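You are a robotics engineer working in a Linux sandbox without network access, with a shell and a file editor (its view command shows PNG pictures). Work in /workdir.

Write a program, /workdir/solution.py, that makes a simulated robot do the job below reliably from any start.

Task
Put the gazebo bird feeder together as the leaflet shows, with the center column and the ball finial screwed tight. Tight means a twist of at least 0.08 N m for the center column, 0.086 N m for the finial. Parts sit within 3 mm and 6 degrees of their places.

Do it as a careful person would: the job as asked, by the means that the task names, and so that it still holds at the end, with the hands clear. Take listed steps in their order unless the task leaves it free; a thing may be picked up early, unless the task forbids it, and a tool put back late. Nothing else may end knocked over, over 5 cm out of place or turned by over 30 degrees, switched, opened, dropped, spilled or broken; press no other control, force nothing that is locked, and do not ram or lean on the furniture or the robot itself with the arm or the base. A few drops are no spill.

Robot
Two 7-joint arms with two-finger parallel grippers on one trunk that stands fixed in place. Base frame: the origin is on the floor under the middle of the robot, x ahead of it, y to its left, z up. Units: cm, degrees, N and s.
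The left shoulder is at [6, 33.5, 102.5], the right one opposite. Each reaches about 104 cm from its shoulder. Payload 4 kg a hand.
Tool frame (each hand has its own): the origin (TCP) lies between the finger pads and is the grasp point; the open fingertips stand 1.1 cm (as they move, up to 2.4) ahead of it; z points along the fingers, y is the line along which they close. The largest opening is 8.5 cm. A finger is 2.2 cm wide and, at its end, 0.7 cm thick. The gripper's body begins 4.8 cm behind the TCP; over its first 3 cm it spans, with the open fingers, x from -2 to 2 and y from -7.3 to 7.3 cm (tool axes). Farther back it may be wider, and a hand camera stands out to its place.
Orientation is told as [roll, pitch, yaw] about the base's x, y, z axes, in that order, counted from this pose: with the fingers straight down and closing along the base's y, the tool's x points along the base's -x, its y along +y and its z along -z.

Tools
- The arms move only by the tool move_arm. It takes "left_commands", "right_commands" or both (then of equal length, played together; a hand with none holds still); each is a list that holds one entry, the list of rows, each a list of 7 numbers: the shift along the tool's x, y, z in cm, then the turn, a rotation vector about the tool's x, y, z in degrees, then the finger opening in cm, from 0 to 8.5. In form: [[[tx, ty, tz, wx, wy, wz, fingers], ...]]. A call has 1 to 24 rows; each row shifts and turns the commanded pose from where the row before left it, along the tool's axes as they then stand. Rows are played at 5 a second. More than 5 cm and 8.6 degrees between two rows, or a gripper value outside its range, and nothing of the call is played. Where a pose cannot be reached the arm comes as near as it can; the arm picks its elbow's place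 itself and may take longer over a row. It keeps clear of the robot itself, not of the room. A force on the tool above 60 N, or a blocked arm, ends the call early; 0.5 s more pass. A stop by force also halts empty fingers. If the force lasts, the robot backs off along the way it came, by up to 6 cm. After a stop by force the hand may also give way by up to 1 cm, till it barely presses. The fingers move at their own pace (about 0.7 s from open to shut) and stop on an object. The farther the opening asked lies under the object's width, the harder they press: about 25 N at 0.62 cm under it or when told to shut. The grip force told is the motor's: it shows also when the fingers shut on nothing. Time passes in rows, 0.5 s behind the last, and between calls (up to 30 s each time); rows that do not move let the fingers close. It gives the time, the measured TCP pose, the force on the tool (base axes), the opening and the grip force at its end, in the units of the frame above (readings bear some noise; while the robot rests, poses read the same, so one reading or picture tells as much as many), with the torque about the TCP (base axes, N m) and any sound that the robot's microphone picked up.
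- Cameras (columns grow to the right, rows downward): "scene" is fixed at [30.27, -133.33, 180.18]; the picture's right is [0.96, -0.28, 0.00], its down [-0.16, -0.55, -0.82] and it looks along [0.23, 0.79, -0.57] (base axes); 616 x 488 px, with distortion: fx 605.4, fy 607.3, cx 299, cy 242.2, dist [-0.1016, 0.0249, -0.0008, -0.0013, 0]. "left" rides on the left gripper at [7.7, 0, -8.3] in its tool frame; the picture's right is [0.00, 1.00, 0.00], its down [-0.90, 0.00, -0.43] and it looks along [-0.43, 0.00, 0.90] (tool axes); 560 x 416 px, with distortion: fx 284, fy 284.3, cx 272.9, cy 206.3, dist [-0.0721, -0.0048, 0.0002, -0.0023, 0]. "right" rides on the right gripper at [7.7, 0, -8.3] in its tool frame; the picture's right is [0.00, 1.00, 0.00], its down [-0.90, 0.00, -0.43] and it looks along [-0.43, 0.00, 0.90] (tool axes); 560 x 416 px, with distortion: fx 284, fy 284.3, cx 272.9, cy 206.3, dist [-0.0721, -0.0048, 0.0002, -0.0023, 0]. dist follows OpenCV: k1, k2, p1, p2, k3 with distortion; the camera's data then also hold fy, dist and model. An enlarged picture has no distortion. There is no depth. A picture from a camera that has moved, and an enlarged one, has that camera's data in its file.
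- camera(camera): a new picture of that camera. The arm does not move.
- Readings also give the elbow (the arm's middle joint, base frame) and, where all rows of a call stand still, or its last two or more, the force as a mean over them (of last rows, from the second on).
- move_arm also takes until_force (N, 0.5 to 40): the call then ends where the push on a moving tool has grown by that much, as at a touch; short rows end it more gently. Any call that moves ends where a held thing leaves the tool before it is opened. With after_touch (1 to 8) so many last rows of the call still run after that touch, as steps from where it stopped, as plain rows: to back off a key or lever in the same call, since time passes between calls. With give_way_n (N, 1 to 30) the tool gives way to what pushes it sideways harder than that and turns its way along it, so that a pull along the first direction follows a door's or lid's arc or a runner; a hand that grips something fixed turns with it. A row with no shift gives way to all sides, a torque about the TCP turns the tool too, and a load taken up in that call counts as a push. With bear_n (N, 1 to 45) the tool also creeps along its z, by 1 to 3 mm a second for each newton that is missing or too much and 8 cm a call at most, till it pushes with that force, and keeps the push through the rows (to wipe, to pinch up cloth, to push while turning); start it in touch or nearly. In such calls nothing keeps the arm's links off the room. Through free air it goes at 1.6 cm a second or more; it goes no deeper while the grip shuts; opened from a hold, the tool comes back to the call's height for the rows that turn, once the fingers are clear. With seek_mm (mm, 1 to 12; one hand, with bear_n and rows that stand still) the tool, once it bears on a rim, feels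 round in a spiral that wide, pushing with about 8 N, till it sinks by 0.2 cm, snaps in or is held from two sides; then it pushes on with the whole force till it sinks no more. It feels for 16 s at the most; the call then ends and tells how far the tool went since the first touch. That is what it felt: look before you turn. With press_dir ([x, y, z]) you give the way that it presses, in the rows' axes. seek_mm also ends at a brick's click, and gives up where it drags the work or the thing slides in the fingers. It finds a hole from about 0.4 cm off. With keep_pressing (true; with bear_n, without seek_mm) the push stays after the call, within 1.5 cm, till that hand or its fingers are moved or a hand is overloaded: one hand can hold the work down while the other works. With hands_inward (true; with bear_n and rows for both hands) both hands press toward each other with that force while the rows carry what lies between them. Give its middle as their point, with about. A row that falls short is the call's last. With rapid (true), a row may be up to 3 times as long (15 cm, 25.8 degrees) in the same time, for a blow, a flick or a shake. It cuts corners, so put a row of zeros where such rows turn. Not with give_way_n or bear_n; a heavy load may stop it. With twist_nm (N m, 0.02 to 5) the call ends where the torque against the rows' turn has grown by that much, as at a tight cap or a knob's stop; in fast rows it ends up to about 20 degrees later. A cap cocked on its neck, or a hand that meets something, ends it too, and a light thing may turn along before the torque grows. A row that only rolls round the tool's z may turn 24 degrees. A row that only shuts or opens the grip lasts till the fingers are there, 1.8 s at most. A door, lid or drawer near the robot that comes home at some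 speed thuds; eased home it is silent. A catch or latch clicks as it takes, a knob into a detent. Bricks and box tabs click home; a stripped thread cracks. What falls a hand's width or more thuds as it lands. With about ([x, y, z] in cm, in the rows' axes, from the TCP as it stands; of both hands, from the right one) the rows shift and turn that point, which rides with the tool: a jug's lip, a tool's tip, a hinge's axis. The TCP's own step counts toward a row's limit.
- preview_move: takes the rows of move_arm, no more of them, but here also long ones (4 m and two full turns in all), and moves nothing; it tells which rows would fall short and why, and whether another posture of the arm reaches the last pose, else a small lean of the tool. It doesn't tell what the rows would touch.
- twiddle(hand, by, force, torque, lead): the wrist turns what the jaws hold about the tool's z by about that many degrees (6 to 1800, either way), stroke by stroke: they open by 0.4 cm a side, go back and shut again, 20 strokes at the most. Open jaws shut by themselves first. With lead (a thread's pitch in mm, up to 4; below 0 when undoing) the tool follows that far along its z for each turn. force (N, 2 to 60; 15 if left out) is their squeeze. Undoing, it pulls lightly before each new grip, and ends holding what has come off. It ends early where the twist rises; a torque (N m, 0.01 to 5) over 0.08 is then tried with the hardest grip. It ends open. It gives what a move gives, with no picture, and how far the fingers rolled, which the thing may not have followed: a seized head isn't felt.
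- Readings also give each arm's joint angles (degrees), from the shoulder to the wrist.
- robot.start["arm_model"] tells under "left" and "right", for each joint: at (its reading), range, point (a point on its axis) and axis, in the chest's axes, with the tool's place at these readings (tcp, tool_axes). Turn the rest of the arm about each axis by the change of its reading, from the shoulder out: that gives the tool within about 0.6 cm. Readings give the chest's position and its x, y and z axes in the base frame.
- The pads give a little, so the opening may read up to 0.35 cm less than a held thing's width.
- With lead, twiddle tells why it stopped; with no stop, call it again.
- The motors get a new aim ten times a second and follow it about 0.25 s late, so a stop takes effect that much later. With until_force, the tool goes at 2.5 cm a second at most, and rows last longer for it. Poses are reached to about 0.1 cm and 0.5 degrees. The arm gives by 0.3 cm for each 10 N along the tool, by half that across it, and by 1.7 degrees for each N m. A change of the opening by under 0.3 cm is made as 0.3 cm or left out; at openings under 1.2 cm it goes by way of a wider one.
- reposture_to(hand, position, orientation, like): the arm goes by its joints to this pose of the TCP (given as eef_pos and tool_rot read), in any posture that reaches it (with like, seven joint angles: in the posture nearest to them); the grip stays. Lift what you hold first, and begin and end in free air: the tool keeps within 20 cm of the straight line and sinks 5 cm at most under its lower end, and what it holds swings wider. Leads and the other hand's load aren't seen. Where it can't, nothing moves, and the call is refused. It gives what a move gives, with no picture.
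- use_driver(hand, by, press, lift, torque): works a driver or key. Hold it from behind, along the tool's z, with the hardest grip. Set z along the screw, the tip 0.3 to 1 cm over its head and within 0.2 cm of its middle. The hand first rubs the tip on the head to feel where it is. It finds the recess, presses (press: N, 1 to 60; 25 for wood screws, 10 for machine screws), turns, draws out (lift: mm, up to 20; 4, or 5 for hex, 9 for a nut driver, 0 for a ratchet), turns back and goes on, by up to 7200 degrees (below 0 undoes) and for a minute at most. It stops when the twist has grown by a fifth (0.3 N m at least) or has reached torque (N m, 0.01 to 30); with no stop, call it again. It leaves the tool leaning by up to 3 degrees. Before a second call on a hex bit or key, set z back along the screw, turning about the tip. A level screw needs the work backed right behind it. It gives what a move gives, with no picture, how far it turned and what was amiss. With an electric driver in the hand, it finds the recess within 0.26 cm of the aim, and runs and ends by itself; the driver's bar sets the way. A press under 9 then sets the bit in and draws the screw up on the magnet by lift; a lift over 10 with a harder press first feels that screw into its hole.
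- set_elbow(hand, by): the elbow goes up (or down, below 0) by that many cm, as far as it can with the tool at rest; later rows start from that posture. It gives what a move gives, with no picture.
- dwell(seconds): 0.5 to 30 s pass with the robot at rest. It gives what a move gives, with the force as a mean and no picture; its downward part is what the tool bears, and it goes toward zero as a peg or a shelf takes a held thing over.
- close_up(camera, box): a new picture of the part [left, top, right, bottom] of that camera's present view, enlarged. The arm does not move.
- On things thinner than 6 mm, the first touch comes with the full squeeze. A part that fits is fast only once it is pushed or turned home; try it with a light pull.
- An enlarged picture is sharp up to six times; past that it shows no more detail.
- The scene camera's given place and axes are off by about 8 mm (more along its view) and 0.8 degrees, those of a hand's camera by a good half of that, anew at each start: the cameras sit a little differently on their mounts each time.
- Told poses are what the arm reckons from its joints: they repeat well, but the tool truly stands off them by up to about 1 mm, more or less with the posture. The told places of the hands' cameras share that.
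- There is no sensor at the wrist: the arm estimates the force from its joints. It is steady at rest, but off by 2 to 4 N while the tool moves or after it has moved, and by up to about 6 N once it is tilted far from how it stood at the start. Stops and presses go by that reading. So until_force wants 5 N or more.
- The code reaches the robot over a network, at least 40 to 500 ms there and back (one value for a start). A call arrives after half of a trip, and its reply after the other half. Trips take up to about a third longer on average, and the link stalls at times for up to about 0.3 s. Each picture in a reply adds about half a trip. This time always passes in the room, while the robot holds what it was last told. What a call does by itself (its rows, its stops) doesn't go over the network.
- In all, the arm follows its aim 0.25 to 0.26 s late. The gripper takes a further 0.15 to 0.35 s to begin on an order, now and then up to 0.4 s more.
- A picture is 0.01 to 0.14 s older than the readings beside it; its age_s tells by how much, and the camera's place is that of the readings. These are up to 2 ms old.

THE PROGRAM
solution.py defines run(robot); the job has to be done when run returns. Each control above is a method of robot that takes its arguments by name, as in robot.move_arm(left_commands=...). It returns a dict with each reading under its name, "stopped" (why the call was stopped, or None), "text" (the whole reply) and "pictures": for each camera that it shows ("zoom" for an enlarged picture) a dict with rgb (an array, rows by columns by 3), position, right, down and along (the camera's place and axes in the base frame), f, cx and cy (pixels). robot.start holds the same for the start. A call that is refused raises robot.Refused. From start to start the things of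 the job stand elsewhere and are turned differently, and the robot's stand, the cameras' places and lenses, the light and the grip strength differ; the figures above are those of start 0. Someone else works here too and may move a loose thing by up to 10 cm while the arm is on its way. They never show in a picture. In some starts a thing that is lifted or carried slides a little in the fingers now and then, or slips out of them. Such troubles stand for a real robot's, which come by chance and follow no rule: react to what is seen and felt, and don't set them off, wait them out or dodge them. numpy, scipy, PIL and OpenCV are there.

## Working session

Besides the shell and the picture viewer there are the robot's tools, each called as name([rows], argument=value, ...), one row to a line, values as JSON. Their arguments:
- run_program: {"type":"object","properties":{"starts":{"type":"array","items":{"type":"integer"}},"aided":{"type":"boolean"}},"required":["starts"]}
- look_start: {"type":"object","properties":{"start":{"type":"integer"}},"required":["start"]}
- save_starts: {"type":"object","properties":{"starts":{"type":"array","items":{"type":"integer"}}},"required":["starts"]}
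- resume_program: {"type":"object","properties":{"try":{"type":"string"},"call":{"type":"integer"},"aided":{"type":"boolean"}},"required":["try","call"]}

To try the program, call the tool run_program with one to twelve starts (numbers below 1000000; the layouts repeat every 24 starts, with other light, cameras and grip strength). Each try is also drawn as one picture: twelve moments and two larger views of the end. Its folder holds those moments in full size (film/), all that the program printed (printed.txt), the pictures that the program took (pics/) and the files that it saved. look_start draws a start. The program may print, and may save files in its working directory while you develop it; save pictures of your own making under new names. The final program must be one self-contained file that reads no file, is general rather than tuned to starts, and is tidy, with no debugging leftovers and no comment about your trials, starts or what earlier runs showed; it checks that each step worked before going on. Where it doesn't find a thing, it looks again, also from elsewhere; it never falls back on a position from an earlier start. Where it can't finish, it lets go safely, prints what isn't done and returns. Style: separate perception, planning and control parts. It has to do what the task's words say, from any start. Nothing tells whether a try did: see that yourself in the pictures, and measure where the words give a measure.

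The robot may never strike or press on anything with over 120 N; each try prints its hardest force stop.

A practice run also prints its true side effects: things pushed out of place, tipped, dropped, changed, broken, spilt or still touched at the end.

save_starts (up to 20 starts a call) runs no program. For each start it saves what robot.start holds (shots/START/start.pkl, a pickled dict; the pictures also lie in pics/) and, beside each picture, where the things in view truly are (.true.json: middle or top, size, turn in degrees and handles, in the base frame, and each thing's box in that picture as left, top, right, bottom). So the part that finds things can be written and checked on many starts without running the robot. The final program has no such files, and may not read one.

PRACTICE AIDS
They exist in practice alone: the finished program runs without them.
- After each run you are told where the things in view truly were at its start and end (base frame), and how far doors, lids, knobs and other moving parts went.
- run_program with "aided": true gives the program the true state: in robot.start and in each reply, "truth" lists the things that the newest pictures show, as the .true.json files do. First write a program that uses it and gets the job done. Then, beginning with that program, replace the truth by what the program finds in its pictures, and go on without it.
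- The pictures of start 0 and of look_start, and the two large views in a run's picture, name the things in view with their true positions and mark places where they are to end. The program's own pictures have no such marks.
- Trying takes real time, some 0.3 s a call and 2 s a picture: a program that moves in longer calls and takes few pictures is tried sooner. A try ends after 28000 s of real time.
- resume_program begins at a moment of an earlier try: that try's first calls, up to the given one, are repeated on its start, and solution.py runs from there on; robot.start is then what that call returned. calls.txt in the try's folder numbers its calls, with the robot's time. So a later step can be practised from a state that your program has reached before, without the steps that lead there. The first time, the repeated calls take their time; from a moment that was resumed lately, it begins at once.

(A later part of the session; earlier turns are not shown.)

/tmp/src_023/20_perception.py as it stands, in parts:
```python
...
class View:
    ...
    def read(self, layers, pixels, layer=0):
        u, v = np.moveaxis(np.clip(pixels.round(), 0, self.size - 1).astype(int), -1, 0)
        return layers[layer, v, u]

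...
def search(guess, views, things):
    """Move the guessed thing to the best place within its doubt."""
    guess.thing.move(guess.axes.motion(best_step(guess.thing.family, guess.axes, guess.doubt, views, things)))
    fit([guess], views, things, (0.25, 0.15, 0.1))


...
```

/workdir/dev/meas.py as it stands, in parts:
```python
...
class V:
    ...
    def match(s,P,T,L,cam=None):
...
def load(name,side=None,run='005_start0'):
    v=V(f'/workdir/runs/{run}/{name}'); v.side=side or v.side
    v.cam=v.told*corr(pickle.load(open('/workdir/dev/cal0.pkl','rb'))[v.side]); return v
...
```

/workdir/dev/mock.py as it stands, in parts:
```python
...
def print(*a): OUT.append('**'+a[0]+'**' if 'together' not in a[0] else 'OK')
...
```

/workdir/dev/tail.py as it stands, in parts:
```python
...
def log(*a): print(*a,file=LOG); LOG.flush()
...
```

```bash
cd /workdir && for s in 72 73 74 76 78 80; do echo "=== $s"; awk '/INJECT drop center/{f=1} f&&/INJECT|MISHAP|find|# take|track center|# set_aside/{print substr($0,1,210)} /INJECT (failed|ok)/{if(f)exit}' runs/025_start$s/log.txt | grep -v take_stock; done
```

```text
=== 72
INJECT drop center column [60.9  23.45 89.09] yaw -97.4 lean [ 0.1 -0.1] share 0.58 | call 60
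!!! MISHAP the center column slipped out of the fingers | call 62
  find center column [63.08 23.29 74.75] yaw 80.9 lean [56.6 -9.1] 0.5045731707317073 
# set_aside center column [63.08 23.29 74.75] yaw 80.9 lean [56.6 -9.1] | call 85 real 298
!!! MISHAP no hand can bring the center column to its seat | call 85
# set_aside center column [63.06 23.29 74.73] yaw 80.9 lean [56.6 -9.1] | call 104 real 338
!!! MISHAP no hand can bring the center column to its seat | call 104
# set_aside center column [63.07 23.3  74.7 ] yaw 80.9 lean [56.6 -9.1] | call 121 real 376
!!! MISHAP no hand can bring the center column to its seat | call 121
INJECT failed center column
=== 73
INJECT drop center column [57.72 23.6  78.15] yaw -93.3 lean [0.1 0. ] share 0.00 | call 64
!!! MISHAP the center column slipped out of the fingers | call 67
  find center column [108.23 -66.79  74.81] yaw -91.2 lean [-57.3   1.2] 0.33962264150943394 
  find center column [ 49.69 -67.06  74.74] yaw 90.0 lean [57.3  0. ] 0.5181347150259067 
# take right center column [ 49.69 -67.06  74.74] yaw 90.0 lean [57.3  0. ] pick 0/-0.0/0.0 place [68.27 -4.26 90.15] 86/90.0/-0.0 cost 4.1 | call 112 real 339
  track center column [ 49.97 -69.62  74.74] yaw 90.2 lean [57.3  0.2] moved [ 0.27 -2.56  0.  ] [-0.  -0.   0.1] sup ['0.54/108'] 
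!!! MISHAP the fingers did not close on the center column | call 120
  find center column [108.3  -66.88  74.79] yaw -91.9 lean [-57.3   1.9] 0.34615384615384615 
# take right center column [ 49.88 -67.07  74.73] yaw 90.0 lean [57.3  0. ] pick 0/-0.0/0.0 place [68.27 -4.27 90.13] 86/90.0/-0.0 cost 4.2 | call 166 real 422
  track center column [ 49.96 -67.1   74.72] yaw 90.0 lean [57.3 -0. ] moved [ 0.08 -0.02 -0.  ] [ 0.   0.  -0.1] sup ['0.39/150'] 
!!! MISHAP the center column is not where it was | call 170
  find center column [108.35 -66.06  74.8 ] yaw -88.9 lean [-57.3  -1.1] 0.35256410256410253 
# take right center column [ 49.95 -67.1   74.71] yaw 90.1 lean [57.3  0.1] pick 0/-0.0/0.0 place [68.27 -4.26 90.13] 86/90.0/-0.0 cost 4.2 | call 212 real 508
  track center column [ 50.68 -69.62  74.74] yaw 90.2 lean [57.3  0.2] moved [ 0.72 -2.52  0.04] [0.  0.  0.1] sup ['0.56/105'] 
!!! MISHAP the fingers did not close on the center column | call 220
INJECT failed center column
=== 74
INJECT drop center column [63.92 32.02 89.94] yaw -109.3 lean [-0.1 -0.3] share 0.54 | call 60
!!! MISHAP the center column slipped out of the fingers | call 62
  find center column [ 68.19 -56.92  74.8 ] yaw -90.0 lean [-57.3  -0. ] 0.785234899328859 
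# take right center column [ 68.19 -56.92  74.8 ] yaw -90.0 lean [-57.3  -0. ] pick 0/0.0/-0.0 place [63.22  4.15 90.01] 155/-90.0/0.0 cost 2.2 | call 84 real 292
  track center column [ 68.19 -56.99  74.79] yaw -90.2 lean [-57.3   0.2] moved [ 0.01 -0.07 -0.  ] [ 0.   0.  -0.2] sup ['0.42/118'] 
!!! MISHAP the center column is not where it was | call 86
# take right center column [ 68.19 -56.95  74.8 ] yaw -90.0 lean [-57.3  -0. ] pick 0/0.0/-0.0 place [63.22  4.13 89.99] 155/-90.0/0.0 cost 2.2 | call 105 real 331
  track center column [ 68.2  -57.01  74.8 ] yaw -90.2 lean [-57.3   0.2] moved [ 0.01 -0.05  0.  ] [-0.  -0.  -0.3] sup ['0.45/118'] 
!!! MISHAP the center column is not where it was | call 107
# take right center column [ 68.22 -56.89  74.8 ] yaw -89.9 lean [-57.3  -0.1] pick 0/0.0/-0.0 place [63.23  4.13 89.99] 155/-90.0/0.0 cost 2.2 | call 126 real 368
  track center column [ 68.22 -56.98  74.8 ] yaw -90.3 lean [-57.3   0.3] moved [ 0.01 -0.1   0.  ] [ 0.  -0.  -0.4] sup ['0.43/118'] 
!!! MISHAP the center column is not where it was | call 128
INJECT failed center column
=== 76
INJECT drop center column [65.86 14.13 79.23] yaw -102.9 lean [ 0.  -0.4] share 0.79 | call 87
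!!! MISHAP the center column slipped out of the fingers | call 89
# take left center column [65.82 14.11 79.2 ] yaw -103.6 lean [ 0.1 -0.3] pick -59/29.7/0.1 place [68.35 -0.43 92.87] -58/30.0/0.0 cost 0.3 | call 112 real 384
  track center column [65.8 14.1 79.2] yaw -103.6 lean [ 0.1 -0.3] moved [-0.01 -0.   -0.  ] [ 0. -0. -0.] sup ['0.49/35'] 
!!! MISHAP the fingers did not close on the center column | call 118
# take left center column [65.84 14.11 79.19] yaw -103.7 lean [ 0.1 -0.3] pick -59/29.7/0.1 place [68.37 -0.43 92.86] -58/30.0/0.0 cost 0.3 | call 141 real 437
  track center column [65.79 14.12 79.19] yaw -103.7 lean [ 0.1 -0.3] moved [-0.05  0.01 -0.  ] [-0. -0. -0.] sup ['0.49/35'] 
!!! MISHAP the fingers did not close on the center column | call 147
INJECT failed center column
=== 78
INJECT drop center column [57.09 38.5  78.16] yaw -90.4 lean [ 0. -0.] share 0.00 | call 55
!!! MISHAP the center column slipped out of the fingers | call 57
  find finial [106.26   2.97  74.01] yaw -0.1 lean [-0.  0.] 0.13452914798206278 
  find finial [58.69 50.07 75.83] yaw -137.3 lean [-38.8  42. ] 0.7388059701492538 
# take left center column [57.1  38.53 78.45] yaw -90.4 lean [-0.2  0. ] pick -15/15.2/0.0 place [68.48 10.63 93.09] -13/15.0/-0.0 cost 0.2 | call 99 real 315
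  track center column [57.91 38.26 78.45] yaw -88.4 lean [-0.2  0. ] moved [ 0.8  -0.26 -0.  ] [-0.  0.  2.] sup ['0.73/37'] 
!!! MISHAP the fingers did not close on the center column | call 105
# take left center column [57.07 38.57 78.45] yaw -90.4 lean [-0.2  0. ] pick -15/15.2/0.0 place [68.49 10.61 93.1 ] -13/15.0/-0.0 cost 0.2 | call 129 real 366
  track center column [57.63 38.38 78.42] yaw -86.4 lean [-0.2 -0. ] moved [ 0.56 -0.19 -0.04] [0. 0. 4.] sup ['0.78/37'] 
!!! MISHAP the fingers did not close on the center column | call 135
# take left center column [57.05 38.62 78.45] yaw -90.4 lean [-0.2  0. ] pick -15/15.2/0.0 place [68.44 10.62 93.09] -13/15.0/-0.0 cost 0.2 | call 158 real 415
  track center column [57.69 38.45 78.43] yaw -85.2 lean [-0.2 -0. ] moved [ 0.65 -0.17 -0.02] [-0.  -0.   5.2] sup ['0.89/37'] 
!!! MISHAP the fingers did not close on the center column | call 164
INJECT failed center column
=== 80
INJECT drop center column [59.42 42.06 83.15] yaw -97.7 lean [-0.4 -0.3] share 0.13 | call 41
!!! MISHAP the center column slipped out of the fingers | call 43
  find center column [107.74 -52.45  74.78] yaw -90.2 lean [-57.3   0.2] 0.6918238993710691 
  find finial [64.88 30.94 75.77] yaw 24.3 lean [ 23.5 -52.1] 0.793859649122807 
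# set_aside center column [107.74 -52.45  74.78] yaw -90.2 lean [-57.3   0.2] | call 66 real 262
!!! MISHAP no hand can bring the center column to its seat | call 66
# set_aside center column [107.7  -52.43  74.77] yaw -90.2 lean [-57.3   0.2] | call 84 real 310
!!! MISHAP no hand can bring the center column to its seat | call 84
# set_aside center column [107.7  -52.43  74.77] yaw -90.2 lean [-57.3   0.2] | call 103 real 353
!!! MISHAP no hand can bring the center column to its seat | call 103
INJECT failed center column
```

```bash
cd /workdir && cat src/30_planning.py; cat dev/common.py dev/ov.py
```

```text
# ======================================================================================================
# Planning: which arm takes a part how, where the base should stand, and by which way a hand travels
# ======================================================================================================

SIDES = {"left": 1, "right": -1}
UPPER_ARM, FOREARM, WRIST_TO_TCP = 42.08, 31.43, 30.95
CAMERA_ON_TOOL = Frame((7.7, 0, -8.3), np.array([(0, 1, 0), (-0.903, 0, -0.43), (-0.43, 0, 0.903)]).T)
STAND_OFF = Frame(UP * -7.0)
LIFT = 3.5
TRAVEL_CLEARANCE = 2.0
ARM_THICKNESS = 13.0


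@dataclass
class Grasp:
    """The tool's placement on a part, the part's width there, and the opening to come and go with."""
    tool: Frame
    width: float
    opening: float
    cost: float
    for_lying: bool


def pinches(point, azimuth, tilts, width, play, below=9.0, beyond=9.0, for_lying=False):
    """Grasps about a point of a part, with the fingertips at most that far below it and beyond it."""
    grasps = []
    for tilt, flip in itertools.product(tilts, (0, 180)):
        cos, sin, _ = np.maximum(abs(heading(tilt)), 1e-6)
        overlap = min(1.85, (below - 1.1 * sin) / cos, (beyond - 1.1 * cos) / sin)
        tool = tool_frame(point, azimuth, tilt) * Frame.upright(UP * (overlap - fingertip(width)), flip)
        grasps.append(Grasp(tool, width, round(width + play, 1), tilt / 100 + flip / 600, for_lying))
    return grasps


ANY_TILT, SIDEWAYS = range(0, 76, 15), (60, 75, 90)
GRASPS = {
    BASE: [grasp for way in (0, 180) for grasp in pinches((0, 5.45, 2.0), way, (0, 15, 30, 45), 5.6, 1.2, below=0.6)],
    COLUMN: pinches((0, 0, 17.4), 0, ANY_TILT, 1.6, 1.6)
    + pinches((0, 0, 15), 0, SIDEWAYS, 1.6, 1.6, beyond=0.6, for_lying=True),
    TUBE: pinches((0, 0, 8.0), 0, (45, 55, 65, 75, 90), 5.6, 2.0),
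    RAILING: pinches((-1.25, 0, 4.6), 0, (33, 40, 47), 0.9, 0.7, below=1.5)
    + pinches((0, 0, 4.3), 90, SIDEWAYS, 4.6, 0.9, beyond=0.3, for_lying=True),
    POST: pinches((0, 0, 8.6), 0, ANY_TILT, 1.6, 1.4)
    + pinches((0, 0, 8), 0, SIDEWAYS, 1.6, 1.4, beyond=0.6, for_lying=True),
    RING: [grasp for way, x in ((0, 0), (0, -1.1), (180, 0), (180, 1.1))
           for grasp in pinches((x, 6.235, 0.9), way, (15, 30, 45), 2.77, 1.1, below=0.7)],
    ROOF: pinches((0, 0, 8.7), 0, (0, 15, 30, 45, 60), 3.81, 1.6, below=1.15),
    FINIAL: pinches((0, 0, 3.1), 0, ANY_TILT, 3.2, 1.6, below=1.9)
    + pinches((0, 0, 3.1), 0, (60, 75, 90, 105), 3.2, 1.6, beyond=1.35, for_lying=True),
}


@dataclass
class Step:
    """A part's seat in the base's frame.

    The part comes straight down from entry and first meets its mate at engage. If it has a thread, it comes to
    rest that much too high, about so many turns take it down, and it is tight at that twist, in N m.
    """
    kind: Kind
    seat: Frame
    entry: float
    engage: float
    thread: float = 0.0
    turns: float = 0.0
    twist: float = 0.0


STEPS = [Step(COLUMN, Frame(UP * FLOOR), 3.5, 1.2, thread=0.5, turns=3.5, twist=0.08),
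         Step(TUBE, Frame(UP * FLOOR), 22.5, 1.4),
         *(Step(RAILING, seat, 6.5, 1.4) for seat in RAILING_SEATS),
         *(Step(POST, seat, 7.2, 1.4) for seat in POST_SEATS),
         Step(RING, Frame(UP * (FLOOR + 9.6)), 13.1, 1.2),
         Step(ROOF, Frame(UP * (FLOOR + 10.2)), 12.5, 0.9),
         Step(FINIAL, Frame(UP * (FLOOR + 19.5)), 3.4, 1.3, thread=0.6, turns=6.5, twist=0.086)]


def shoulder(side):
    return np.array([6.0, 33.0 * SIDES[side], 102.5])


def posture(side, tools):
    """The joint angles that reach the tool placements with the elbow up, and how far the wrist is from the shoulder."""
    wrist = tools.p - WRIST_TO_TCP * tools.z - shoulder(side)
    stretch, swing = length(wrist), bearing(wrist)
    rise = arccos(wrist[..., 2] / stretch) - arccos((UPPER_ARM ** 2 + stretch ** 2 - FOREARM ** 2) / (2 * UPPER_ARM * stretch))
    bend = arccos((stretch ** 2 - UPPER_ARM ** 2 - FOREARM ** 2) / (2 * UPPER_ARM * FOREARM))
    pitch, hinge = heading(rise + bend), heading(swing + 90)
    forearm = heading(swing) * pitch[..., 1:2] + UP * pitch[..., :1]
    hand = np.stack([np.cross(hinge, forearm), hinge, forearm], -2) @ tools.R
    sign = SIDES[side]
    return np.stack([-sign * swing, rise, 0 * rise, bend, sign * bearing(hand[..., 2]), arccos(hand[..., 2, 2]),
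                     -sign * bearing(hand[..., 2, :])], -1), stretch


def limbs(side, tools, elbows=None):
    """Points along the arm's middle line, and its camera. Unless told otherwise, the elbow is up."""
    if elbows is None:
        joints = posture(side, tools)[0]
        lean = heading(joints[..., 1])
        elbows = shoulder(side) + UPPER_ARM * (heading(-SIDES[side] * joints[..., 0]) * lean[..., 1:2] + UP * lean[..., :1])
    chain = [shoulder(side), elbows, tools.p - WRIST_TO_TCP * tools.z, tools.p, (tools * CAMERA_ON_TOOL).p]
    return np.concatenate([np.linspace(a, b, 7, axis=-2) for a, b in zip(chain, chain[1:])], -2)


def arm_gap(side, tools, other_limbs):
    """For each tool placement, the room between this arm and the other."""
    return length(limbs(side, tools)[..., None, :] - other_limbs).min((-1, -2)) - ARM_THICKNESS


def penalty(value, easy, limit):
    """Nothing up to easy, then growing to 3 at the limit, and infinite past it."""
    share = np.maximum((value - easy) / (limit - easy), 0)
    return np.where(share > 1, np.inf, 3 * share ** 2)


def strain(side, tools):
    """How awkward the tool placements are for that arm: near full stretch, a straight wrist or a joint's end."""
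    joints, stretch = posture(side, tools)
    twist, bend, roll = np.moveaxis(abs(joints[..., 4:]), -1, 0)
    return (penalty(stretch, 62, 71.8) + penalty(stretch, 40, 30) + penalty(twist, 80, 145)
            + penalty(bend, 45, 18) + penalty(bend, 100, 114) + penalty(roll, 110, 162))


def skins(things):
    return np.vstack([thing.skin for thing in things] + [np.zeros((0, 3))])


def near(points, centre, radius):
    return points[length(points - centre) < radius]


def clearance(shape, frames, points, enough=3.0):
    """For each placement of the shape, its distance from the nearest of the points."""
    low, high = shape.corners.min(0) - enough, shape.corners.max(0) + enough
    gaps = np.full(len(frames), enough)
    for i, frame in enumerate(frames):
        local = frame.into(points)
        local = local[((local > low) & (local < high)).all(1)]
        if len(local):
            gaps[i] = min(enough, shape.distance(local).min())
    return gaps


def headroom(shape, frames):
    return frames.out(shape.corners)[..., 2].min(-1) - TABLE


@functools.lru_cache(maxsize=None)
def holds(kind):
    """Every grasp's tool placements on a part, once for each turn that leaves the part alike."""
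    return spin(np.arange(0, 360, kind.period or 15))[None] * Frame.join([grasp.tool for grasp in GRASPS[kind]])[:, None]


def reach_cost(side, tools, rise):
    return np.maximum.reduce([strain(side, t) for t in (tools, tools * STAND_OFF, tools.shifted(UP * rise))])


def crowding(grasp, tools, rise, points):
    """How near the hand comes to the points as it closes in on each placement and rises from it."""
    open_hand, shut_hand = hand_kind(grasp.opening).shape, hand_kind(round(grasp.width, 1)).shape
    gaps = np.where(headroom(shut_hand, tools) > 0.1, 3.0, 0.0)
    stations = [(open_hand, tools * Frame(STAND_OFF.p * share)) for share in (0, 0.3, 0.6, 1)]
    stations += [(shut_hand, tools.shifted(UP * height)) for height in np.arange(rise, 0, -3)]
    for shape, frames in stations:
        clear = gaps > 0.15
        gaps[clear] = np.minimum(gaps[clear], clearance(shape, frames[clear], points, 1.5))
    return penalty(gaps, 1.5, 0.15)


def hold_costs(kind, frame, rise, points):
    """What it costs to take or leave a part that is placed so: by arm, grasp and turn."""
    tools = frame * holds(kind)
    costs = np.array([reach_cost(side, tools, rise) for side in SIDES])
    costs[:, abs(tools.R[..., 2, 1]) > max(0.14, abs(tools.R[..., 2, 1]).min() + 0.05)] = np.inf
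    for g, grasp in enumerate(GRASPS[kind]):
        reached = np.isfinite(costs[:, g]).any(0)
        if reached.any():
            costs[:, g, reached] += crowding(grasp, tools[g][reached], rise, points) + grasp.cost / 2
    return costs


def pick_costs(part, things, rise=LIFT):
    frame = part.frame.shifted(UP * max(0, -headroom(part.kind.shape, part.frame)))
    costs = hold_costs(part.kind, frame, rise, skins(t for t in things if t is not part))
    costs[:, [grasp.for_lying and part.frame.z[2] > 0.7 for grasp in GRASPS[part.kind]]] = np.inf
    return costs


def at_hand(part, things):
    return np.isfinite(pick_costs(part, things)).any()


@dataclass
class Transfer:
    side: str
    part: Thing
    grasp: Grasp
    pick: Frame
    place: Frame
    goal: Frame
    cost: float


def plan_transfer(parts, goals, rise, things):
    """The best way to bring one of the parts to the first goal that leaves handy parts for the other goals, or None."""
    kind, plans = parts[0].kind, []
    picking = [(part, part.frame * holds(kind), pick_costs(part, things)) for part in parts]
    for goal in goals:
        places, place_costs = goal * holds(kind), hold_costs(kind, goal, rise, skins(t for t in things if [t] != parts))
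        for part, picks, costs in picking:
            turning = arccos((np.einsum("gaij,gbij->gab", picks.R, places.R) - 1) / 2)
            costs = costs[..., None] + place_costs[:, :, None] + turning / 200
            s, g, a, b = best = np.unravel_index(costs.argmin(), costs.shape)
            plans.append(Transfer(list(SIDES)[s], part, GRASPS[kind][g], picks[g, a], places[g, b], goal, costs[best]))
    costs = np.reshape([plan.cost for plan in plans], (len(goals), -1))
    plan = plans[linear_sum_assignment(np.minimum(costs, [[100]] + [[15]] * len(goals[1:])) ** 2)[1][0]]
    return plan if np.isfinite(plan.cost) else None


def plan_step(steps, site, things, parts):
    """The transfer for the first of the steps, with the base at that site, or None."""
    return plan_transfer(parts, [site * step.seat for step in steps if step.kind is steps[0].kind], steps[0].entry, things)


def plan_place(side, tool, part, grasp, goal, rise, things):
    """The tool placement that sets a part, as it now sits in the hand, on the goal, or None."""
    relative = (goal.inverse() * part.frame).R
    yaw, period = bearing(np.array([relative[0, 0] + relative[1, 1], relative[1, 0] - relative[0, 1]])), part.kind.period
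    turns = wrap(np.arange(0, 360, period or 15))
    tools = goal * spin(turns + (round(yaw / period) * period if period else yaw)) * (part.frame.inverse() * tool)
    points = skins(t for t in things if t is not part)
    poised = length((tools.p[0] - tool.p)[:2]) < 4 and posture(side, tools[0])[1] < 72.3
    if poised and clearance(hand_kind(grasp.opening).shape, tools[:1], points)[0] > -0.15:
        return tools[0]
    costs = reach_cost(side, tools, rise) + crowding(grasp, tools, rise, points) + abs(turns) / 200
    return tools[costs.argmin()] if np.isfinite(costs.min()) else None


def free_places(part, things):
    """For one roomy spot on the table after another, the ways in which the part could rest there."""
    points, size = skins(t for t in things if t is not part), length(part.skin - part.middle).max()
    spots = WORK_AREA[(WORK_AREA[:, 0] > points[:, 0].min() + size + 2) & (abs(WORK_AREA[:, 1]) < abs(points[:, 1]).max())]
    far = np.min([length((spots - shoulder(side))[:, :2]) for side in SIDES], 0)
    merits = np.minimum(length((spots[:, None] - points[::4])[..., :2]).min(1), size + 8) \
        - 0.03 * length(spots - part.frame.p) - 0.5 * np.maximum(far - 66, 0)
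    ways = Frame.join([spin(rest_yaws(part.kind, rest, 45)) * centred(part.kind, rest) for rest in part.kind.rests])
    for _ in range(6):
        spot = spots[merits.argmax()]
        merits[length(spots - spot) < 8] = -np.inf
        yield ways.shifted(spot)[clearance(part.kind.shape, ways.shifted(spot), points) > 2]


def unsteadiness(kind, frame):
    return 0 if (frame.z[2] > 0.9) == (kind not in (COLUMN, RAILING, POST)) else 3


def plan_aside(part, goal, rise, things, later):
    """A transfer of the part to a free spot from which it can go to the goal among the later things, or None."""
    plans = []
    for frames in free_places(part, things + later):
        for frame in frames:
            first = plan_transfer([part], [frame], LIFT, things)
            second = first and plan_transfer([Thing(part.kind, frame)], [goal], rise, later)
            if second:
                first.cost += second.cost + unsteadiness(part.kind, frame)
                plans.append(first)
        if any(plan.cost < 5 for plan in plans):
            break
    return min(plans, key=lambda plan: plan.cost, default=None)


def plan_put_down(side, tool, part, grasp, things):
    """A free place on the table for the part as it sits in the hand, or None."""
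    places = itertools.chain.from_iterable(free_places(part, things))
    return next((frame for frame in sorted(places, key=lambda frame: unsteadiness(part.kind, frame))
                 if plan_place(side, tool, part, grasp, frame, LIFT, things) is not None), None)


def best_stroke(costs):
    """Of costs by turn, 15 degrees apart: the cost, first turn and sweep of the best run of turns to screw through.

    A quarter turn is best: what crept along the pads in one stroke is brought back to the middle by the next grip.
    """
    worst, runs = costs, []
    for count in range(1, 7):
        worst = np.maximum(worst, np.roll(costs, count, -1))
        runs.append(worst + 30 / count - 5)
    runs = np.stack(runs, -1).reshape(costs.shape[:-1] + (-1,))
    first, count = np.divmod(runs.argmin(-1), 6)
    return runs.min(-1), first, 15.0 * (count + 1)


def plan_strokes(part, things):
    """The arm, grasp, first tool placement and clockwise sweep to screw the upright part down with, or None."""
    frame = Frame(part.frame.p)
    costs, first, sweep = best_stroke(hold_costs(part.kind, frame, 0, skins(t for t in things if t is not part)))
    s, g = best = np.unravel_index(costs.argmin(), costs.shape)
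    if np.isfinite(costs[best]):
        return list(SIDES)[s], GRASPS[part.kind][g], holds(part.kind)[g, first[best]], sweep[best]
    return None


def site_costs(sites, base, steps, things):
    """For each place of the base, how awkward the steps would be there."""
    total, built, waiting = np.zeros(len(sites)), list(base.family), [t for t in things if t not in base.family]
    for step in steps:
        tools, points = step.seat * holds(step.kind), skins(built)
        snug = np.array([crowding(grasp, base.frame * t, step.entry, points) for grasp, t in zip(GRASPS[step.kind], tools)])
        fixed = np.array([snug, snug])
        if step.kind is not FINIAL:
            part = next(t for t in waiting if t.kind is step.kind)
            waiting.remove(part)
            fixed += pick_costs(part, waiting).min(2, keepdims=True)
        best = np.full(len(sites), 12.0)
        for side, costs in zip(SIDES, fixed):
            fair = costs < fixed.min() + 4
            if fair.any():
                best = np.minimum(best, (reach_cost(side, sites[:, None] * tools[fair], step.entry) + costs[fair]).min(1))
        total += best ** 2
        if step.turns:
            strokes = [best_stroke(reach_cost(side, sites[:, None, None] * tools, 0))[0].min(1) for side in SIDES]
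            total += 3 * np.minimum(np.min(strokes, 0), 12) ** 2
        if step.kind is RAILING:
            tall = skins(waiting)
            tall = tall[tall[:, 2] > TABLE + 8]
            total += np.minimum(penalty(length((sites.p[:, None] - tall)[..., :2]).min(1), 17, 13), 12)
        built.append(Thing(step.kind, base.frame * step.seat))
    return total


def plan_site(base, steps, things):
    """How to shift the base to where the steps are easiest and it hems no part in, or None if it stands well enough."""
    others = [t for t in things if t not in base.family]
    points = skins(others)
    shifts = np.mgrid[-24:7:2, -24:25:2, 0:1].reshape(3, -1).T
    spots = base.frame.p + shifts
    spots = spots[(spots[:, 0] > points[:, 0].min() + 11) & (length((spots[:, None] - points)[..., :2]).min(1) > 10)]
    turns = np.arange(-85, 86, 10) if base.riders else np.arange(-25, 26, 10)
    sites = Frame.join([base.frame, Frame.upright(spots[:, None], base.frame.yaw + turns)])
    sites = sites[np.r_[True, clearance(BASE.shape, sites[1:], points) > 1.8]]
    costs = site_costs(sites, base, steps, things) + np.r_[0, 12 + 0.5 * length(sites.p[1:] - base.frame.p)]
    handle = base.riders[0] if base.riders else base
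    seat, grip_costs = base.frame.inverse() * handle.frame, pick_costs(handle, others + base.family, 0)
    elbow_room = min(1.2, clearance(BASE.shape, sites[:1], points)[0] - 0.1)
    singles = [t for t in others if t.kind in (TUBE, FINIAL) and at_hand(t, others)]
    parts = [t for t in others if t.kind is steps[0].kind and at_hand(t, others)]
    open_sites = (i for i in np.argsort(costs)
                  if clearance(BASE.shape, between(base.frame, sites[i], 12), points).min() > elbow_room)
    for i in itertools.islice(open_sites, 120):
        later = others + [Thing(t.kind, sites[i] * base.frame.inverse() * t.frame) for t in base.family]
        if not all(at_hand(t, later) for t in singles) or parts and not plan_step(steps[:1], sites[i], later, parts):
            continue
        if i == 0:
            break
        shift_costs = grip_costs + hold_costs(handle.kind, sites[i] * seat, 0, points)
        s, g, a = best = np.unravel_index(shift_costs.argmin(), shift_costs.shape)
        if np.isfinite(shift_costs[best]):
            hold = seat * holds(handle.kind)[g, a]
            return Transfer(list(SIDES)[s], base, GRASPS[handle.kind][g], base.frame * hold, sites[i] * hold, sites[i], 0)
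    return None


def between(start, goal, shares):
    """Placements on the straight way: at these shares of it, or so many evenly spaced."""
    shares = np.arange(1, shares + 1) / shares if np.isscalar(shares) else shares
    return Frame(start.p + along(goal.p - start.p, shares), turn(along(turn_of(goal.R @ start.R.T), shares)) @ start.R)


def effort(start, goal):
    """The length of a move, with 2 degrees counted as 1 cm."""
    return np.hypot(length(goal.p - start.p), arccos(((start.R * goal.R).sum((-1, -2)) - 1) / 2) / 2)


def waypoints(side, ends, count):
    """Tool placements drawn by chance: a little inward of the ends, over the way between them, and in easy postures."""
    end = ends[DICE.integers(2, size=count)]
    close = Frame(end.p + 6 * unit(shoulder(side) - end.p) + DICE.normal(0, 4, (count, 3)),
                  turn(DICE.normal(0, (8, 8, 25), (count, 3))) @ end.R)
    over = between(*ends, DICE.uniform(0, 1, 2 * count)).shifted(DICE.uniform((-14, -12, 0), (2, 12, 24), (2 * count, 3)))
    spots = over.p[count:]
    easy = tool_frame(spots, bearing(spots - shoulder(side)) + DICE.uniform(-110, 110, count), DICE.uniform(0, 50, count))
    return Frame.join([close, over[:count], easy])


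def cheapest_path(nodes, toll):
    """The corners of the cheapest way from the first node to the second. Legs are asked for their toll only at need."""
    costs, checked = effort(nodes[:, None], nodes[None]) + 6, set()
    for _ in range(600):
        distances, previous = dijkstra(costs, indices=1, return_predecessors=True)
        if np.isinf(distances[0]):
            break
        path = [0]
        while path[-1] != 1:
            path.append(previous[path[-1]])
        leg = next((leg for leg in zip(path, path[1:]) if leg not in checked), None)
        if leg is None:
            return nodes[path[1:]]
        checked.add(leg)
        costs[leg] = costs[leg[::-1]] = costs[leg] + toll(between(nodes[leg[0]], nodes[leg[1]], int(costs[leg] / 1.5) - 2))
    return None


def plan_route(side, start, goal, bodies, things, other_limbs):
    """Corners of a way for the tool along which the bodies, each a shape and its frame on the tool, touch nothing."""
    points, ends = skins(things), Frame.join([start, goal])

    def room(tools):
        return np.min([np.minimum(clearance(shape, tools * frame, points), headroom(shape, tools * frame))
                       for shape, frame in bodies] + [arm_gap(side, tools, other_limbs)], 0)

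    room_at_ends, strained_ends = room(ends), strain(side, ends) > 2

    def reachable(tools):
        excused = (strained_ends & (effort(tools[:, None], ends) < 8)).any(1) & (posture(side, tools)[1] < 73.2)
        return np.isfinite(strain(side, tools)) | excused

    def roomy(tools):
        widening = room_at_ends - 0.35 + 0.15 * np.maximum(effort(tools[:, None], ends) - 4, 0)
        return room(tools) > np.minimum(margin, widening.min(1))

    def toll(tools):
        return np.minimum(strain(side, tools), 3).sum() if reachable(tools).all() and roomy(tools).all() else np.inf

    nodes = Frame.join([ends * STAND_OFF] + [ends.shifted(UP * rise) for rise in (4, 8, 13, 19, 26)])
    for count, margin in ((12, TRAVEL_CLEARANCE), (40, TRAVEL_CLEARANCE), (70, TRAVEL_CLEARANCE), (40, TRAVEL_CLEARANCE / 2)):
        nodes = Frame.join([nodes, waypoints(side, ends, count)])
        nodes = nodes[reachable(nodes) & roomy(nodes)]
        route = cheapest_path(Frame.join([ends, nodes]), toll)
        if route is not None:
            return route
    return None


def watching(target, azimuth, pitch, distance):
    """Tool placement whose camera, slung under the hand, looks at the target from that side."""
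    tool = tool_frame(target, azimuth, 25.45 - pitch)
    return tool * Frame(-CAMERA_ON_TOOL.p - distance * CAMERA_ON_TOOL.z)


def parked(side):
    """Where an idle hand waits, out of the other's way and with the table in view."""
    return tool_frame((50, 38 * SIDES[side], 110), 115 * SIDES[side], -25)


def plan_lookout(side, tool, part, things, other_limbs):
    """A placement, a straight and roomy way off, from which that hand sees clearly more of the part, or None."""
    points, skin = skins(things), part.skin

    def roomy(way):
        return (strain(side, way).max() < 2.5 and arm_gap(side, way, other_limbs).min() > 8
                and clearance(hand_kind(8.5).shape, way, points, 6.0).min() > 5)

    azimuths, pitches = np.mgrid[70:171:20, 45:76:15].reshape(2, -1)
    lookouts = watching(part.middle, SIDES[side] * azimuths, pitches, 45)
    tools = Frame.join([tool] + [lookout for lookout in lookouts if roomy(between(tool, lookout, 6))])
    seen = [in_sight(eye, skin, [t for t in things if t is not part]).mean() for eye in (tools * CAMERA_ON_TOOL).p]
    return tools[int(np.argmax(seen))] if seen[0] < 0.6 * max(seen) else None


import os; os.environ['OMP_NUM_THREADS']='1'; os.environ['OPENBLAS_NUM_THREADS']='1'
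import glob,pickle,time,sys
for fn in sorted(glob.glob('/workdir/src/[0-8]*.py')): exec(compile(open(fn).read(),fn,'exec'))
from PIL import Image
np.set_printoptions(precision=2,suppress=True,linewidth=200)
def hands_of(r):
    return [Thing(hand_kind(round(min(8.5,r[s+'_grip_width']),1)),Frame(r[s+'_eef_pos'],Rotation.from_euler('xyz',r[s+'_tool_rot'],degrees=True).as_matrix()@np.diag([-1.,1,-1]))) for s in('left','right')]
def overlay(views,members,things,out='/workdir/m1.png',cols=3,scale=1):
    ims=[]
    for v in views:
        P,T=v.edges_of(members,things); im=cv2.resize(np.clip(v.rgb,0,255).astype(np.uint8),None,fx=scale,fy=scale,interpolation=cv2.INTER_CUBIC)
        if len(P):
            _,off,st,noise=v.nearest_edges(P,T,0.1); ok=(abs(off)<2.2*noise)&(st>.15)&(v.edginess(P,T,.1)>.1)
            for u,o in zip((v.project(P)[0]+.5)*scale-.5,ok): cv2.circle(im,(int(u[0]*16),int(u[1]*16)),10,(0,255,255) if o else (255,0,0),-1,cv2.LINE_AA,4)
        ims.append(Image.fromarray(im))
    W=max(m.width for m in ims);H=max(m.height for m in ims); cols=min(cols,len(ims))
    o=Image.new('RGB',(W*cols,H*((len(ims)+cols-1)//cols)))
    for i,m in enumerate(ims): o.paste(m,((i%cols)*W,(i//cols)*H))
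    o.save(out)
TRUE={'base':'feeder base','eave ring':'eave ring','roof':'shingle roof','seed tube':'seed tube','post':'gazebo post','railing':'gazebo railing'}
def err(t,truth):
    c=[x for x in truth if x['name']==TRUE.get(t.kind.name)]
    if not c: return None
    x=min(c,key=lambda x:length(np.array(x['centre'])-t.middle)); return np.r_[(t.frame.p-x['centre'])[:2],wrap(t.frame.yaw-x['yaw'],t.kind.period) if t.kind.period else 0]
KINDS={k.name:k for k in (BASE,COLUMN,TUBE,RAILING,POST,RING,ROOF,FINIAL,RAILING_RACK,POST_RACK)}
def unpack(x):
    t=Thing(KINDS[x[0]],Frame(x[1],x[2])); t.riders=[unpack(r) for r in x[3]]; return t
def load_view(fn,mounts=None):
    d=pickle.load(open(fn,'rb')); p=dict(d['pic']); p['rgb']=cv2.imdecode(p['rgb'],-1)
    v=View(p,d['side'],mounts or d['mounts'],hands_of(d['reading'])); v.data=d
    return v,[unpack(x) for x in d['world']]
# ov.py run n [n..] : overlay the world (as believed at each picture) on the pictures; RAW=1 for none, SC=scale
exec(open('/workdir/dev/common.py').read())
run=sys.argv[1]; ims=[]; sc=float(os.environ.get('SC',1))
for n in sys.argv[2:]:
    v,w=load_view(f'/workdir/runs/{run}/v{int(n):04d}.pkl')
    if not w: w=[unpack(x) for x in pickle.load(open(sorted(glob.glob(f'/workdir/runs/{run}/s*.pkl'))[0],'rb'))['world']]; v,_=load_view(f'/workdir/runs/{run}/v{int(n):04d}.pkl',pickle.load(open(sorted(glob.glob(f'/workdir/runs/{run}/s*.pkl'))[0],'rb'))['mounts'])
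    if os.environ.get('RAW'): im=Image.fromarray(cv2.resize(cv2.imdecode(v.data['pic']['rgb'],-1),None,fx=sc,fy=sc,interpolation=cv2.INTER_CUBIC))
    else:
        overlay([v],families(w),families(w),'/tmp/o.png',scale=sc); im=Image.open('/tmp/o.png').copy()
        print(n,v.size,[(t.kind.name,'%.2f/%d'%s) for t in families(w) for s in [support([t],[v],families(w))] if s[1]])
    ims.append(im)
cols=min(int(os.environ.get('COLS',2)),len(ims));W=max(m.width for m in ims);H=max(m.height for m in ims)
o=Image.new('RGB',(W*cols,H*((len(ims)+cols-1)//cols)))
for i,m in enumerate(ims): o.paste(m,((i%cols)*W,(i//cols)*H))
o.save('/workdir/m1.png')
```

```bash
cd /workdir && cat > dev/drops.py <<'EOF'
# list injected drops with the look-around views that follow
import re,glob,sys,json
out=[]
for run in sorted(glob.glob('/workdir/runs/%s_start*'%sys.argv[1])):
    L=open(run+'/log.txt').read().splitlines()
    for i,l in enumerate(L):
        if l.startswith('INJECT drop'):
            kind=re.match(r'INJECT drop (.*?) \[',l)[1]; views=[];rec=None; res='?'
            for m in L[i+1:]:
                if m.startswith('# recover'):
                    if rec: break
                    rec=int(re.search(r'call (\d+)',m)[1])
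                elif m.startswith('# fit_part'): break
                elif rec and '   look' in m: views.append(int(m.split()[0]))
            res=next((m for m in L[i+1:] if m.startswith(('INJECT ok','INJECT failed'))),'?')
            out.append(dict(run=run.split('/')[-1],kind=kind,rec=rec,views=views,res=res,line=l))
            print(len(out)-1,run.split('/')[-1],kind,re.search(r'\[.*?\]',l)[0],re.search(r'share \S+',l)[0],rec,views[:6],len(views),res[7:13])
json.dump(out,open('/workdir/dev/drops_%s.json'%sys.argv[1],'w'))
EOF
python3 dev/drops.py 025; sed -n 1,249p src/00_head.py | sed -n 120,249p
```

```text
0 025_start72 center column [60.9  23.45 89.09] share 0.58 62 [70, 72, 74, 78, 80, 82] 6 failed
1 025_start72 seed tube [74.11 13.52 77.3 ] share 0.00 133 [144, 146, 148, 153, 155, 157] 6 ok 15
2 025_start72 railing [ 59.51 -10.35  86.88] share 0.23 194 [203, 205, 207, 212, 214, 216] 6 ok 14
3 025_start72 railing [ 61.12 -12.12  78.95] share 0.27 316 [326, 328, 330, 335, 337, 339] 6 ok 11
4 025_start72 post [77.41 -1.69 82.75] share 0.95 507 [515, 517, 519, 524, 526, 528] 6 ok 8
5 025_start72 post [63.01  5.18 83.35] share 0.93 593 [601, 603, 605, 610, 612, 614] 6 ok 5
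6 025_start72 eave ring [ 74.76 -10.5   91.64] share 0.80 932 [941, 943, 945, 950, 952, 954] 12 ok 2
7 025_start72 roof [80.31 38.15 77.49] share 0.00 None [] 0 failed
8 025_start72 finial [70.23 -1.53 96.88] share 0.95 1154 [1162, 1164, 1166, 1171, 1173, 1175] 12 failed
9 025_start73 center column [57.72 23.6  78.15] share 0.00 67 [76, 78, 80, 85, 87, 89] 12 failed
10 025_start73 seed tube [ 70.41 -33.71  77.49] share 0.00 240 [250, 252, 254, 259, 261, 263] 6 ok 15
11 025_start73 railing [ 55.96 -17.22  78.08] share 0.00 306 [316, 318, 320, 325, 327, 329] 6 ok 14
12 025_start73 railing [ 59.03 -21.26  85.11] share 0.21 419 [426, 428, 430, 434, 436, 438] 6 ok 11
13 025_start73 post [70.85  3.13 84.  ] share 0.90 572 [581, 583, 585, 590, 592, 594] 12 failed
14 025_start74 center column [63.92 32.02 89.94] share 0.54 62 [70, 72, 74, 78, 80, 82] 6 failed
15 025_start74 seed tube [ 68.33 -20.46  77.3 ] share 0.00 175 [181, 183, 185] 3 failed
16 025_start74 railing [ 56.02 -18.72  77.98] share 0.00 225 [235, 237, 239, 243, 245, 247] 6 ok 14
17 025_start74 railing [ 61.65 -24.07  83.23] share 0.33 340 [349, 351, 353, 358, 360, 362] 6 ok 11
18 025_start74 post [67.85 12.97 84.06] share 0.89 501 [510, 512, 514, 519, 521, 523] 12 failed
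19 025_start74 post [50.56 16.02 81.13] share 0.28 691 [702, 704, 706, 711, 713, 715] 12 failed
20 025_start74 eave ring [68.15 -5.5  92.45] share 0.75 882 [892, 894, 896, 901, 903, 905] 12 failed
21 025_start74 roof [72.59 11.62 93.1 ] share 0.56 1023 [1033, 1035, 1037, 1042, 1044, 1046] 12 failed
22 025_start74 finial [ 64.02 -35.98  79.42] share 0.10 1160 [1170, 1172, 1174, 1179, 1181, 1183] 6 ok 0
23 025_start76 center column [65.86 14.13 79.23] share 0.79 89 [97, 99, 101, 106, 108, 110] 6 failed
24 025_start76 seed tube [54.94  7.83 77.28] share 0.00 173 [181, 183, 185, 191, 193, 195] 6 failed
25 025_start76 railing [ 54.71 -19.63  77.97] share 0.00 251 [261, 263, 265, 270, 272, 274] 6 ok 14
26 025_start76 post [69.36  9.54 84.2 ] share 0.88 637 [645, 647, 649, 654, 656, 658] 6 ok 8
27 025_start76 post [59.07 17.36 79.9 ] share 0.08 749 [760, 762, 764, 768, 770, 772] 6 ok 5
28 025_start76 eave ring [ 74.07 -26.38  81.58] share 0.34 905 [913, 915, 917, 922, 924, 926] 6 ok 2
29 025_start76 roof [76.52 27.78 83.85] share 0.40 966 [976, 978, 980, 985, 987, 989] 6 ok 1
30 025_start76 finial [64.82 28.42 91.98] share 0.45 1028 [1038, 1040, 1042, 1047, 1049, 1051] 6 ok 0
31 025_start78 center column [57.09 38.5  78.16] share 0.00 57 [65, 67, 69, 74, 76, 78] 12 failed
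32 025_start78 seed tube [76.23 -6.03 81.11] share 0.17 211 [222, 224, 226, 231, 233, 235] 6 ok 15
33 025_start78 railing [68.62 17.23 82.11] share 0.98 283 [292, 294, 296, 301, 303, 305] 6 ok 14
34 025_start78 railing [56.84 -1.45 89.89] share 0.73 495 [505, 507, 509, 514, 516, 518] 12 failed
35 025_start78 post [51.39 22.01 82.24] share 0.30 1297 [1307, 1309, 1311, 1316, 1318, 1320] 12 failed
36 025_start78 post [49.12 20.78 81.59] share 0.54 1479 [1488, 1490, 1492, 1497, 1499, 1501] 12 ok 5
37 025_start78 eave ring [68.73 -3.87 89.16] share 0.57 1825 [1835, 1837, 1839, 1844, 1846, 1848] 12 failed
38 025_start78 roof [ 72.92  36.6  109.72] share 0.54 1972 [1980, 1982, 1984, 1989, 1991, 1993] 6 ok 1
39 025_start78 finial [63.62 16.47 98.39] share 0.88 2033 [2042, 2044, 2046, 2051, 2053, 2055] 12 failed
40 025_start80 center column [59.42 42.06 83.15] share 0.13 43 [51, 53, 55, 60, 62, 64] 6 failed
41 025_start80 seed tube [68.69 -5.32 82.15] share 0.24 115 [123, 125, 127, 132, 134, 136] 6 failed
42 025_start80 railing [ 61.77 -10.68  77.96] share 0.00 196 [202, 204, 206] 3 failed
43 025_start80 railing [ 55.39 -17.31  78.52] share 0.18 362 [373, 375, 377, 381, 383, 385] 12 failed
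    def yaw(self):
        return bearing(self.R[..., 0])


def spin(degrees):
    return Frame(R=turn(along(UP, degrees)))


def tool_frame(p, azimuth, tilt=0.0, roll=0.0):
    """Tool placement with the camera on the azimuth's side and the fingers tilted toward that side."""
    return Frame(p, turn(along(UP, azimuth)) @ turn(along(X_AXIS, roll)) @ turn(along(-Y_AXIS, tilt)) @ FINGERS_DOWN)


class Shape:
    """A body made of convex pieces, with the edges and outlines that a camera can see of it."""

    EDGE_SPACING = 0.5

    def __init__(self):
        self.pieces = []
        self.corners = np.zeros((0, 3))
        self.creases = np.zeros((0, 2, 3))
        self.rounds = np.zeros((0, 3))
        self.balls = []

    def solid(self, corners):
        self.pieces.append(ConvexHull(corners))
        self.corners = np.vstack([self.corners, corners])
        return self

    def line(self, a, b):
        count = max(1, int(length(b - a) / self.EDGE_SPACING))
        points = a + along(b - a, (np.arange(count) + 0.5) / count)
        self.creases = np.vstack([self.creases, [(p, unit(b - a)) for p in points]])
        return self

    def loop(self, corners):
        for a, b in zip(corners, np.roll(corners, 1, 0)):
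            self.line(a, b)
        return self

    def circle(self, centre, radius):
        angles = np.linspace(0, 360, max(8, int(2 * np.pi * radius / self.EDGE_SPACING)), endpoint=False)
        self.creases = np.vstack([self.creases, np.stack([centre + radius * heading(angles), heading(angles + 90)], 1)])
        return self

    def prism(self, bottom, top):
        for a, b in zip(bottom, top):
            self.line(a, b)
        return self.loop(bottom).loop(top).solid(np.vstack([bottom, top]))

    def cone(self, r0, z0, r1, z1):
        count = max(2, int((z1 - z0) / self.EDGE_SPACING * 1.5))
        t = (np.arange(count) + 0.5) / count
        rounds = np.stack([r0 + (r1 - r0) * t, z0 + (z1 - z0) * t, np.full(count, (r1 - r0) / (z1 - z0))], 1)
        self.rounds = np.vstack([self.rounds, rounds])
        return self.solid(np.vstack([polygon(r0, z0, 12), polygon(r1, z1, 12)]))

    def ball(self, radius, z):
        self.balls.append((radius, z))
        latitudes = np.radians([-67, -22, 22, 67])
        return self.solid(np.vstack([polygon(radius * np.cos(a), z + radius * np.sin(a), 8) for a in latitudes]))

    def planes(self):
        """The pieces' face equations as one array: face, piece, coefficient."""
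        faces = [np.unique(piece.equations.round(4), axis=0) for piece in self.pieces]
        most = max(map(len, faces))
        return np.stack([np.resize(f, (most, 4)) for f in faces], 1).astype(np.float32)

    def skin(self):
        """Points all over the surface, about 1 cm apart."""
        points = [self.corners, self.creases[:, 0]]
        for piece in self.pieces:
            for triangle in piece.points[piece.simplices]:
                n = int(length(triangle - np.roll(triangle, 1, 0)).max() / 0.7) + 1
                shares = [(i, j, n - i - j) for i in range(n + 1) for j in range(n + 1 - i)]
                points.append(np.array(shares) / n @ triangle)
        points = np.vstack(points)
        return points[np.unique((points / 0.9).round(), axis=0, return_index=True)[1]]

    def over_faces(self, points):
        return self.planes[..., :3] @ points.reshape(-1, 3).T.astype(np.float32) + self.planes[..., 3:]

    def distance(self, points):
        """How far the points lie outside, at least; below 0 inside."""
        return self.over_faces(points).max(0).min(0).reshape(points.shape[:-1])

    def hides(self, eye, points, margin):
        """Whether the body, grown by the margin, lies between the eye and each point."""
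        a, b = self.over_faces(points) - margin, self.over_faces(eye) - margin
        crossing = a / np.where(a == b, 1e-9, a - b)
        enter = np.where(a > 0, np.where(b > 0, 2, crossing), 0).max(0)
        leave = np.where(b > 0, crossing, 1).min(0)
        return (enter < np.minimum(leave, 1)).any(0)

    def outline(self, eyes):
        """Points and directions of the edges, and of the round parts' outlines as each of the eyes sees them."""
        eyes = eyes.reshape(-1, 1, 3)
        points, tangents = ([np.broadcast_to(c, (len(eyes),) + c.shape)] for c in self.creases.swapaxes(0, 1))
        r, z, slope = self.rounds.T
        grazing = (r + slope * (eyes[..., 2] - z)) / np.maximum(length(eyes[..., :2]), 1e-6)
        for side in (1, -1):
            outward = heading(bearing(eyes) + side * arccos(grazing))
            points.append(outward * np.where(abs(grazing) < 1, r, 0)[..., None] + along(UP, z))
            tangents.append(unit(outward * slope[:, None] + UP))
        for radius, height in self.balls:
            sight = eyes - UP * height
            u = unit(np.cross(sight, (0.6, 0.64, 0.48)))
            ring = heading(np.arange(0, 360, 12.0))
            outward = ring[:, :1] * u + ring[:, 1:2] * np.cross(unit(sight), u)
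            near = (radius / length(sight))[..., None]
            points.append(UP * height + radius * (near * unit(sight) + np.sqrt(1 - near ** 2) * outward))
            tangents.append(np.cross(unit(sight), outward))
        return np.concatenate(points, 1), np.concatenate(tangents, 1)


def polygon(radius, z, sides=6):
    return radius * heading(np.arange(sides) * 360 / sides) + UP * z


def rectangle(x0, x1, y0, y1, z):
    return np.array([(x0, y0, z), (x1, y0, z), (x1, y1, z), (x0, y1, z)], float)


def box(x0, x1, y0, y1, z0, z1):
    return rectangle(x0, x1, y0, y1, z0), rectangle(x0, x1, y0, y1, z1)
```

```bash
cd /workdir && cat > dev/sheet.py <<'EOF'
# sheet.py batch i:k ... : raw view k of drop i
import sys,json,pickle,cv2,numpy as np
D=json.load(open('/workdir/dev/drops_%s.json'%sys.argv[1])); ims=[]
for a in sys.argv[2:]:
    i,k=map(int,a.split(':')); d=D[i]
    im=cv2.imdecode(pickle.load(open(f"/workdir/runs/{d['run']}/v{d['views'][k]:04d}.pkl",'rb'))['pic']['rgb'],-1)
    im=cv2.resize(im,(600,396),interpolation=cv2.INTER_AREA); cv2.putText(im,f"{i} {d['kind']}",(5,20),0,0.6,(255,0,0),2); ims.append(im)
while len(ims)%3: ims.append(0*ims[0])
cv2.imwrite('/workdir/m1.png',np.vstack([np.hstack(ims[i:i+3]) for i in range(0,len(ims),3)])[...,::-1])
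EOF
python3 dev/sheet.py 025 0:0 9:0 14:0 23:0 31:0 40:0
```

```text
(no output)
```

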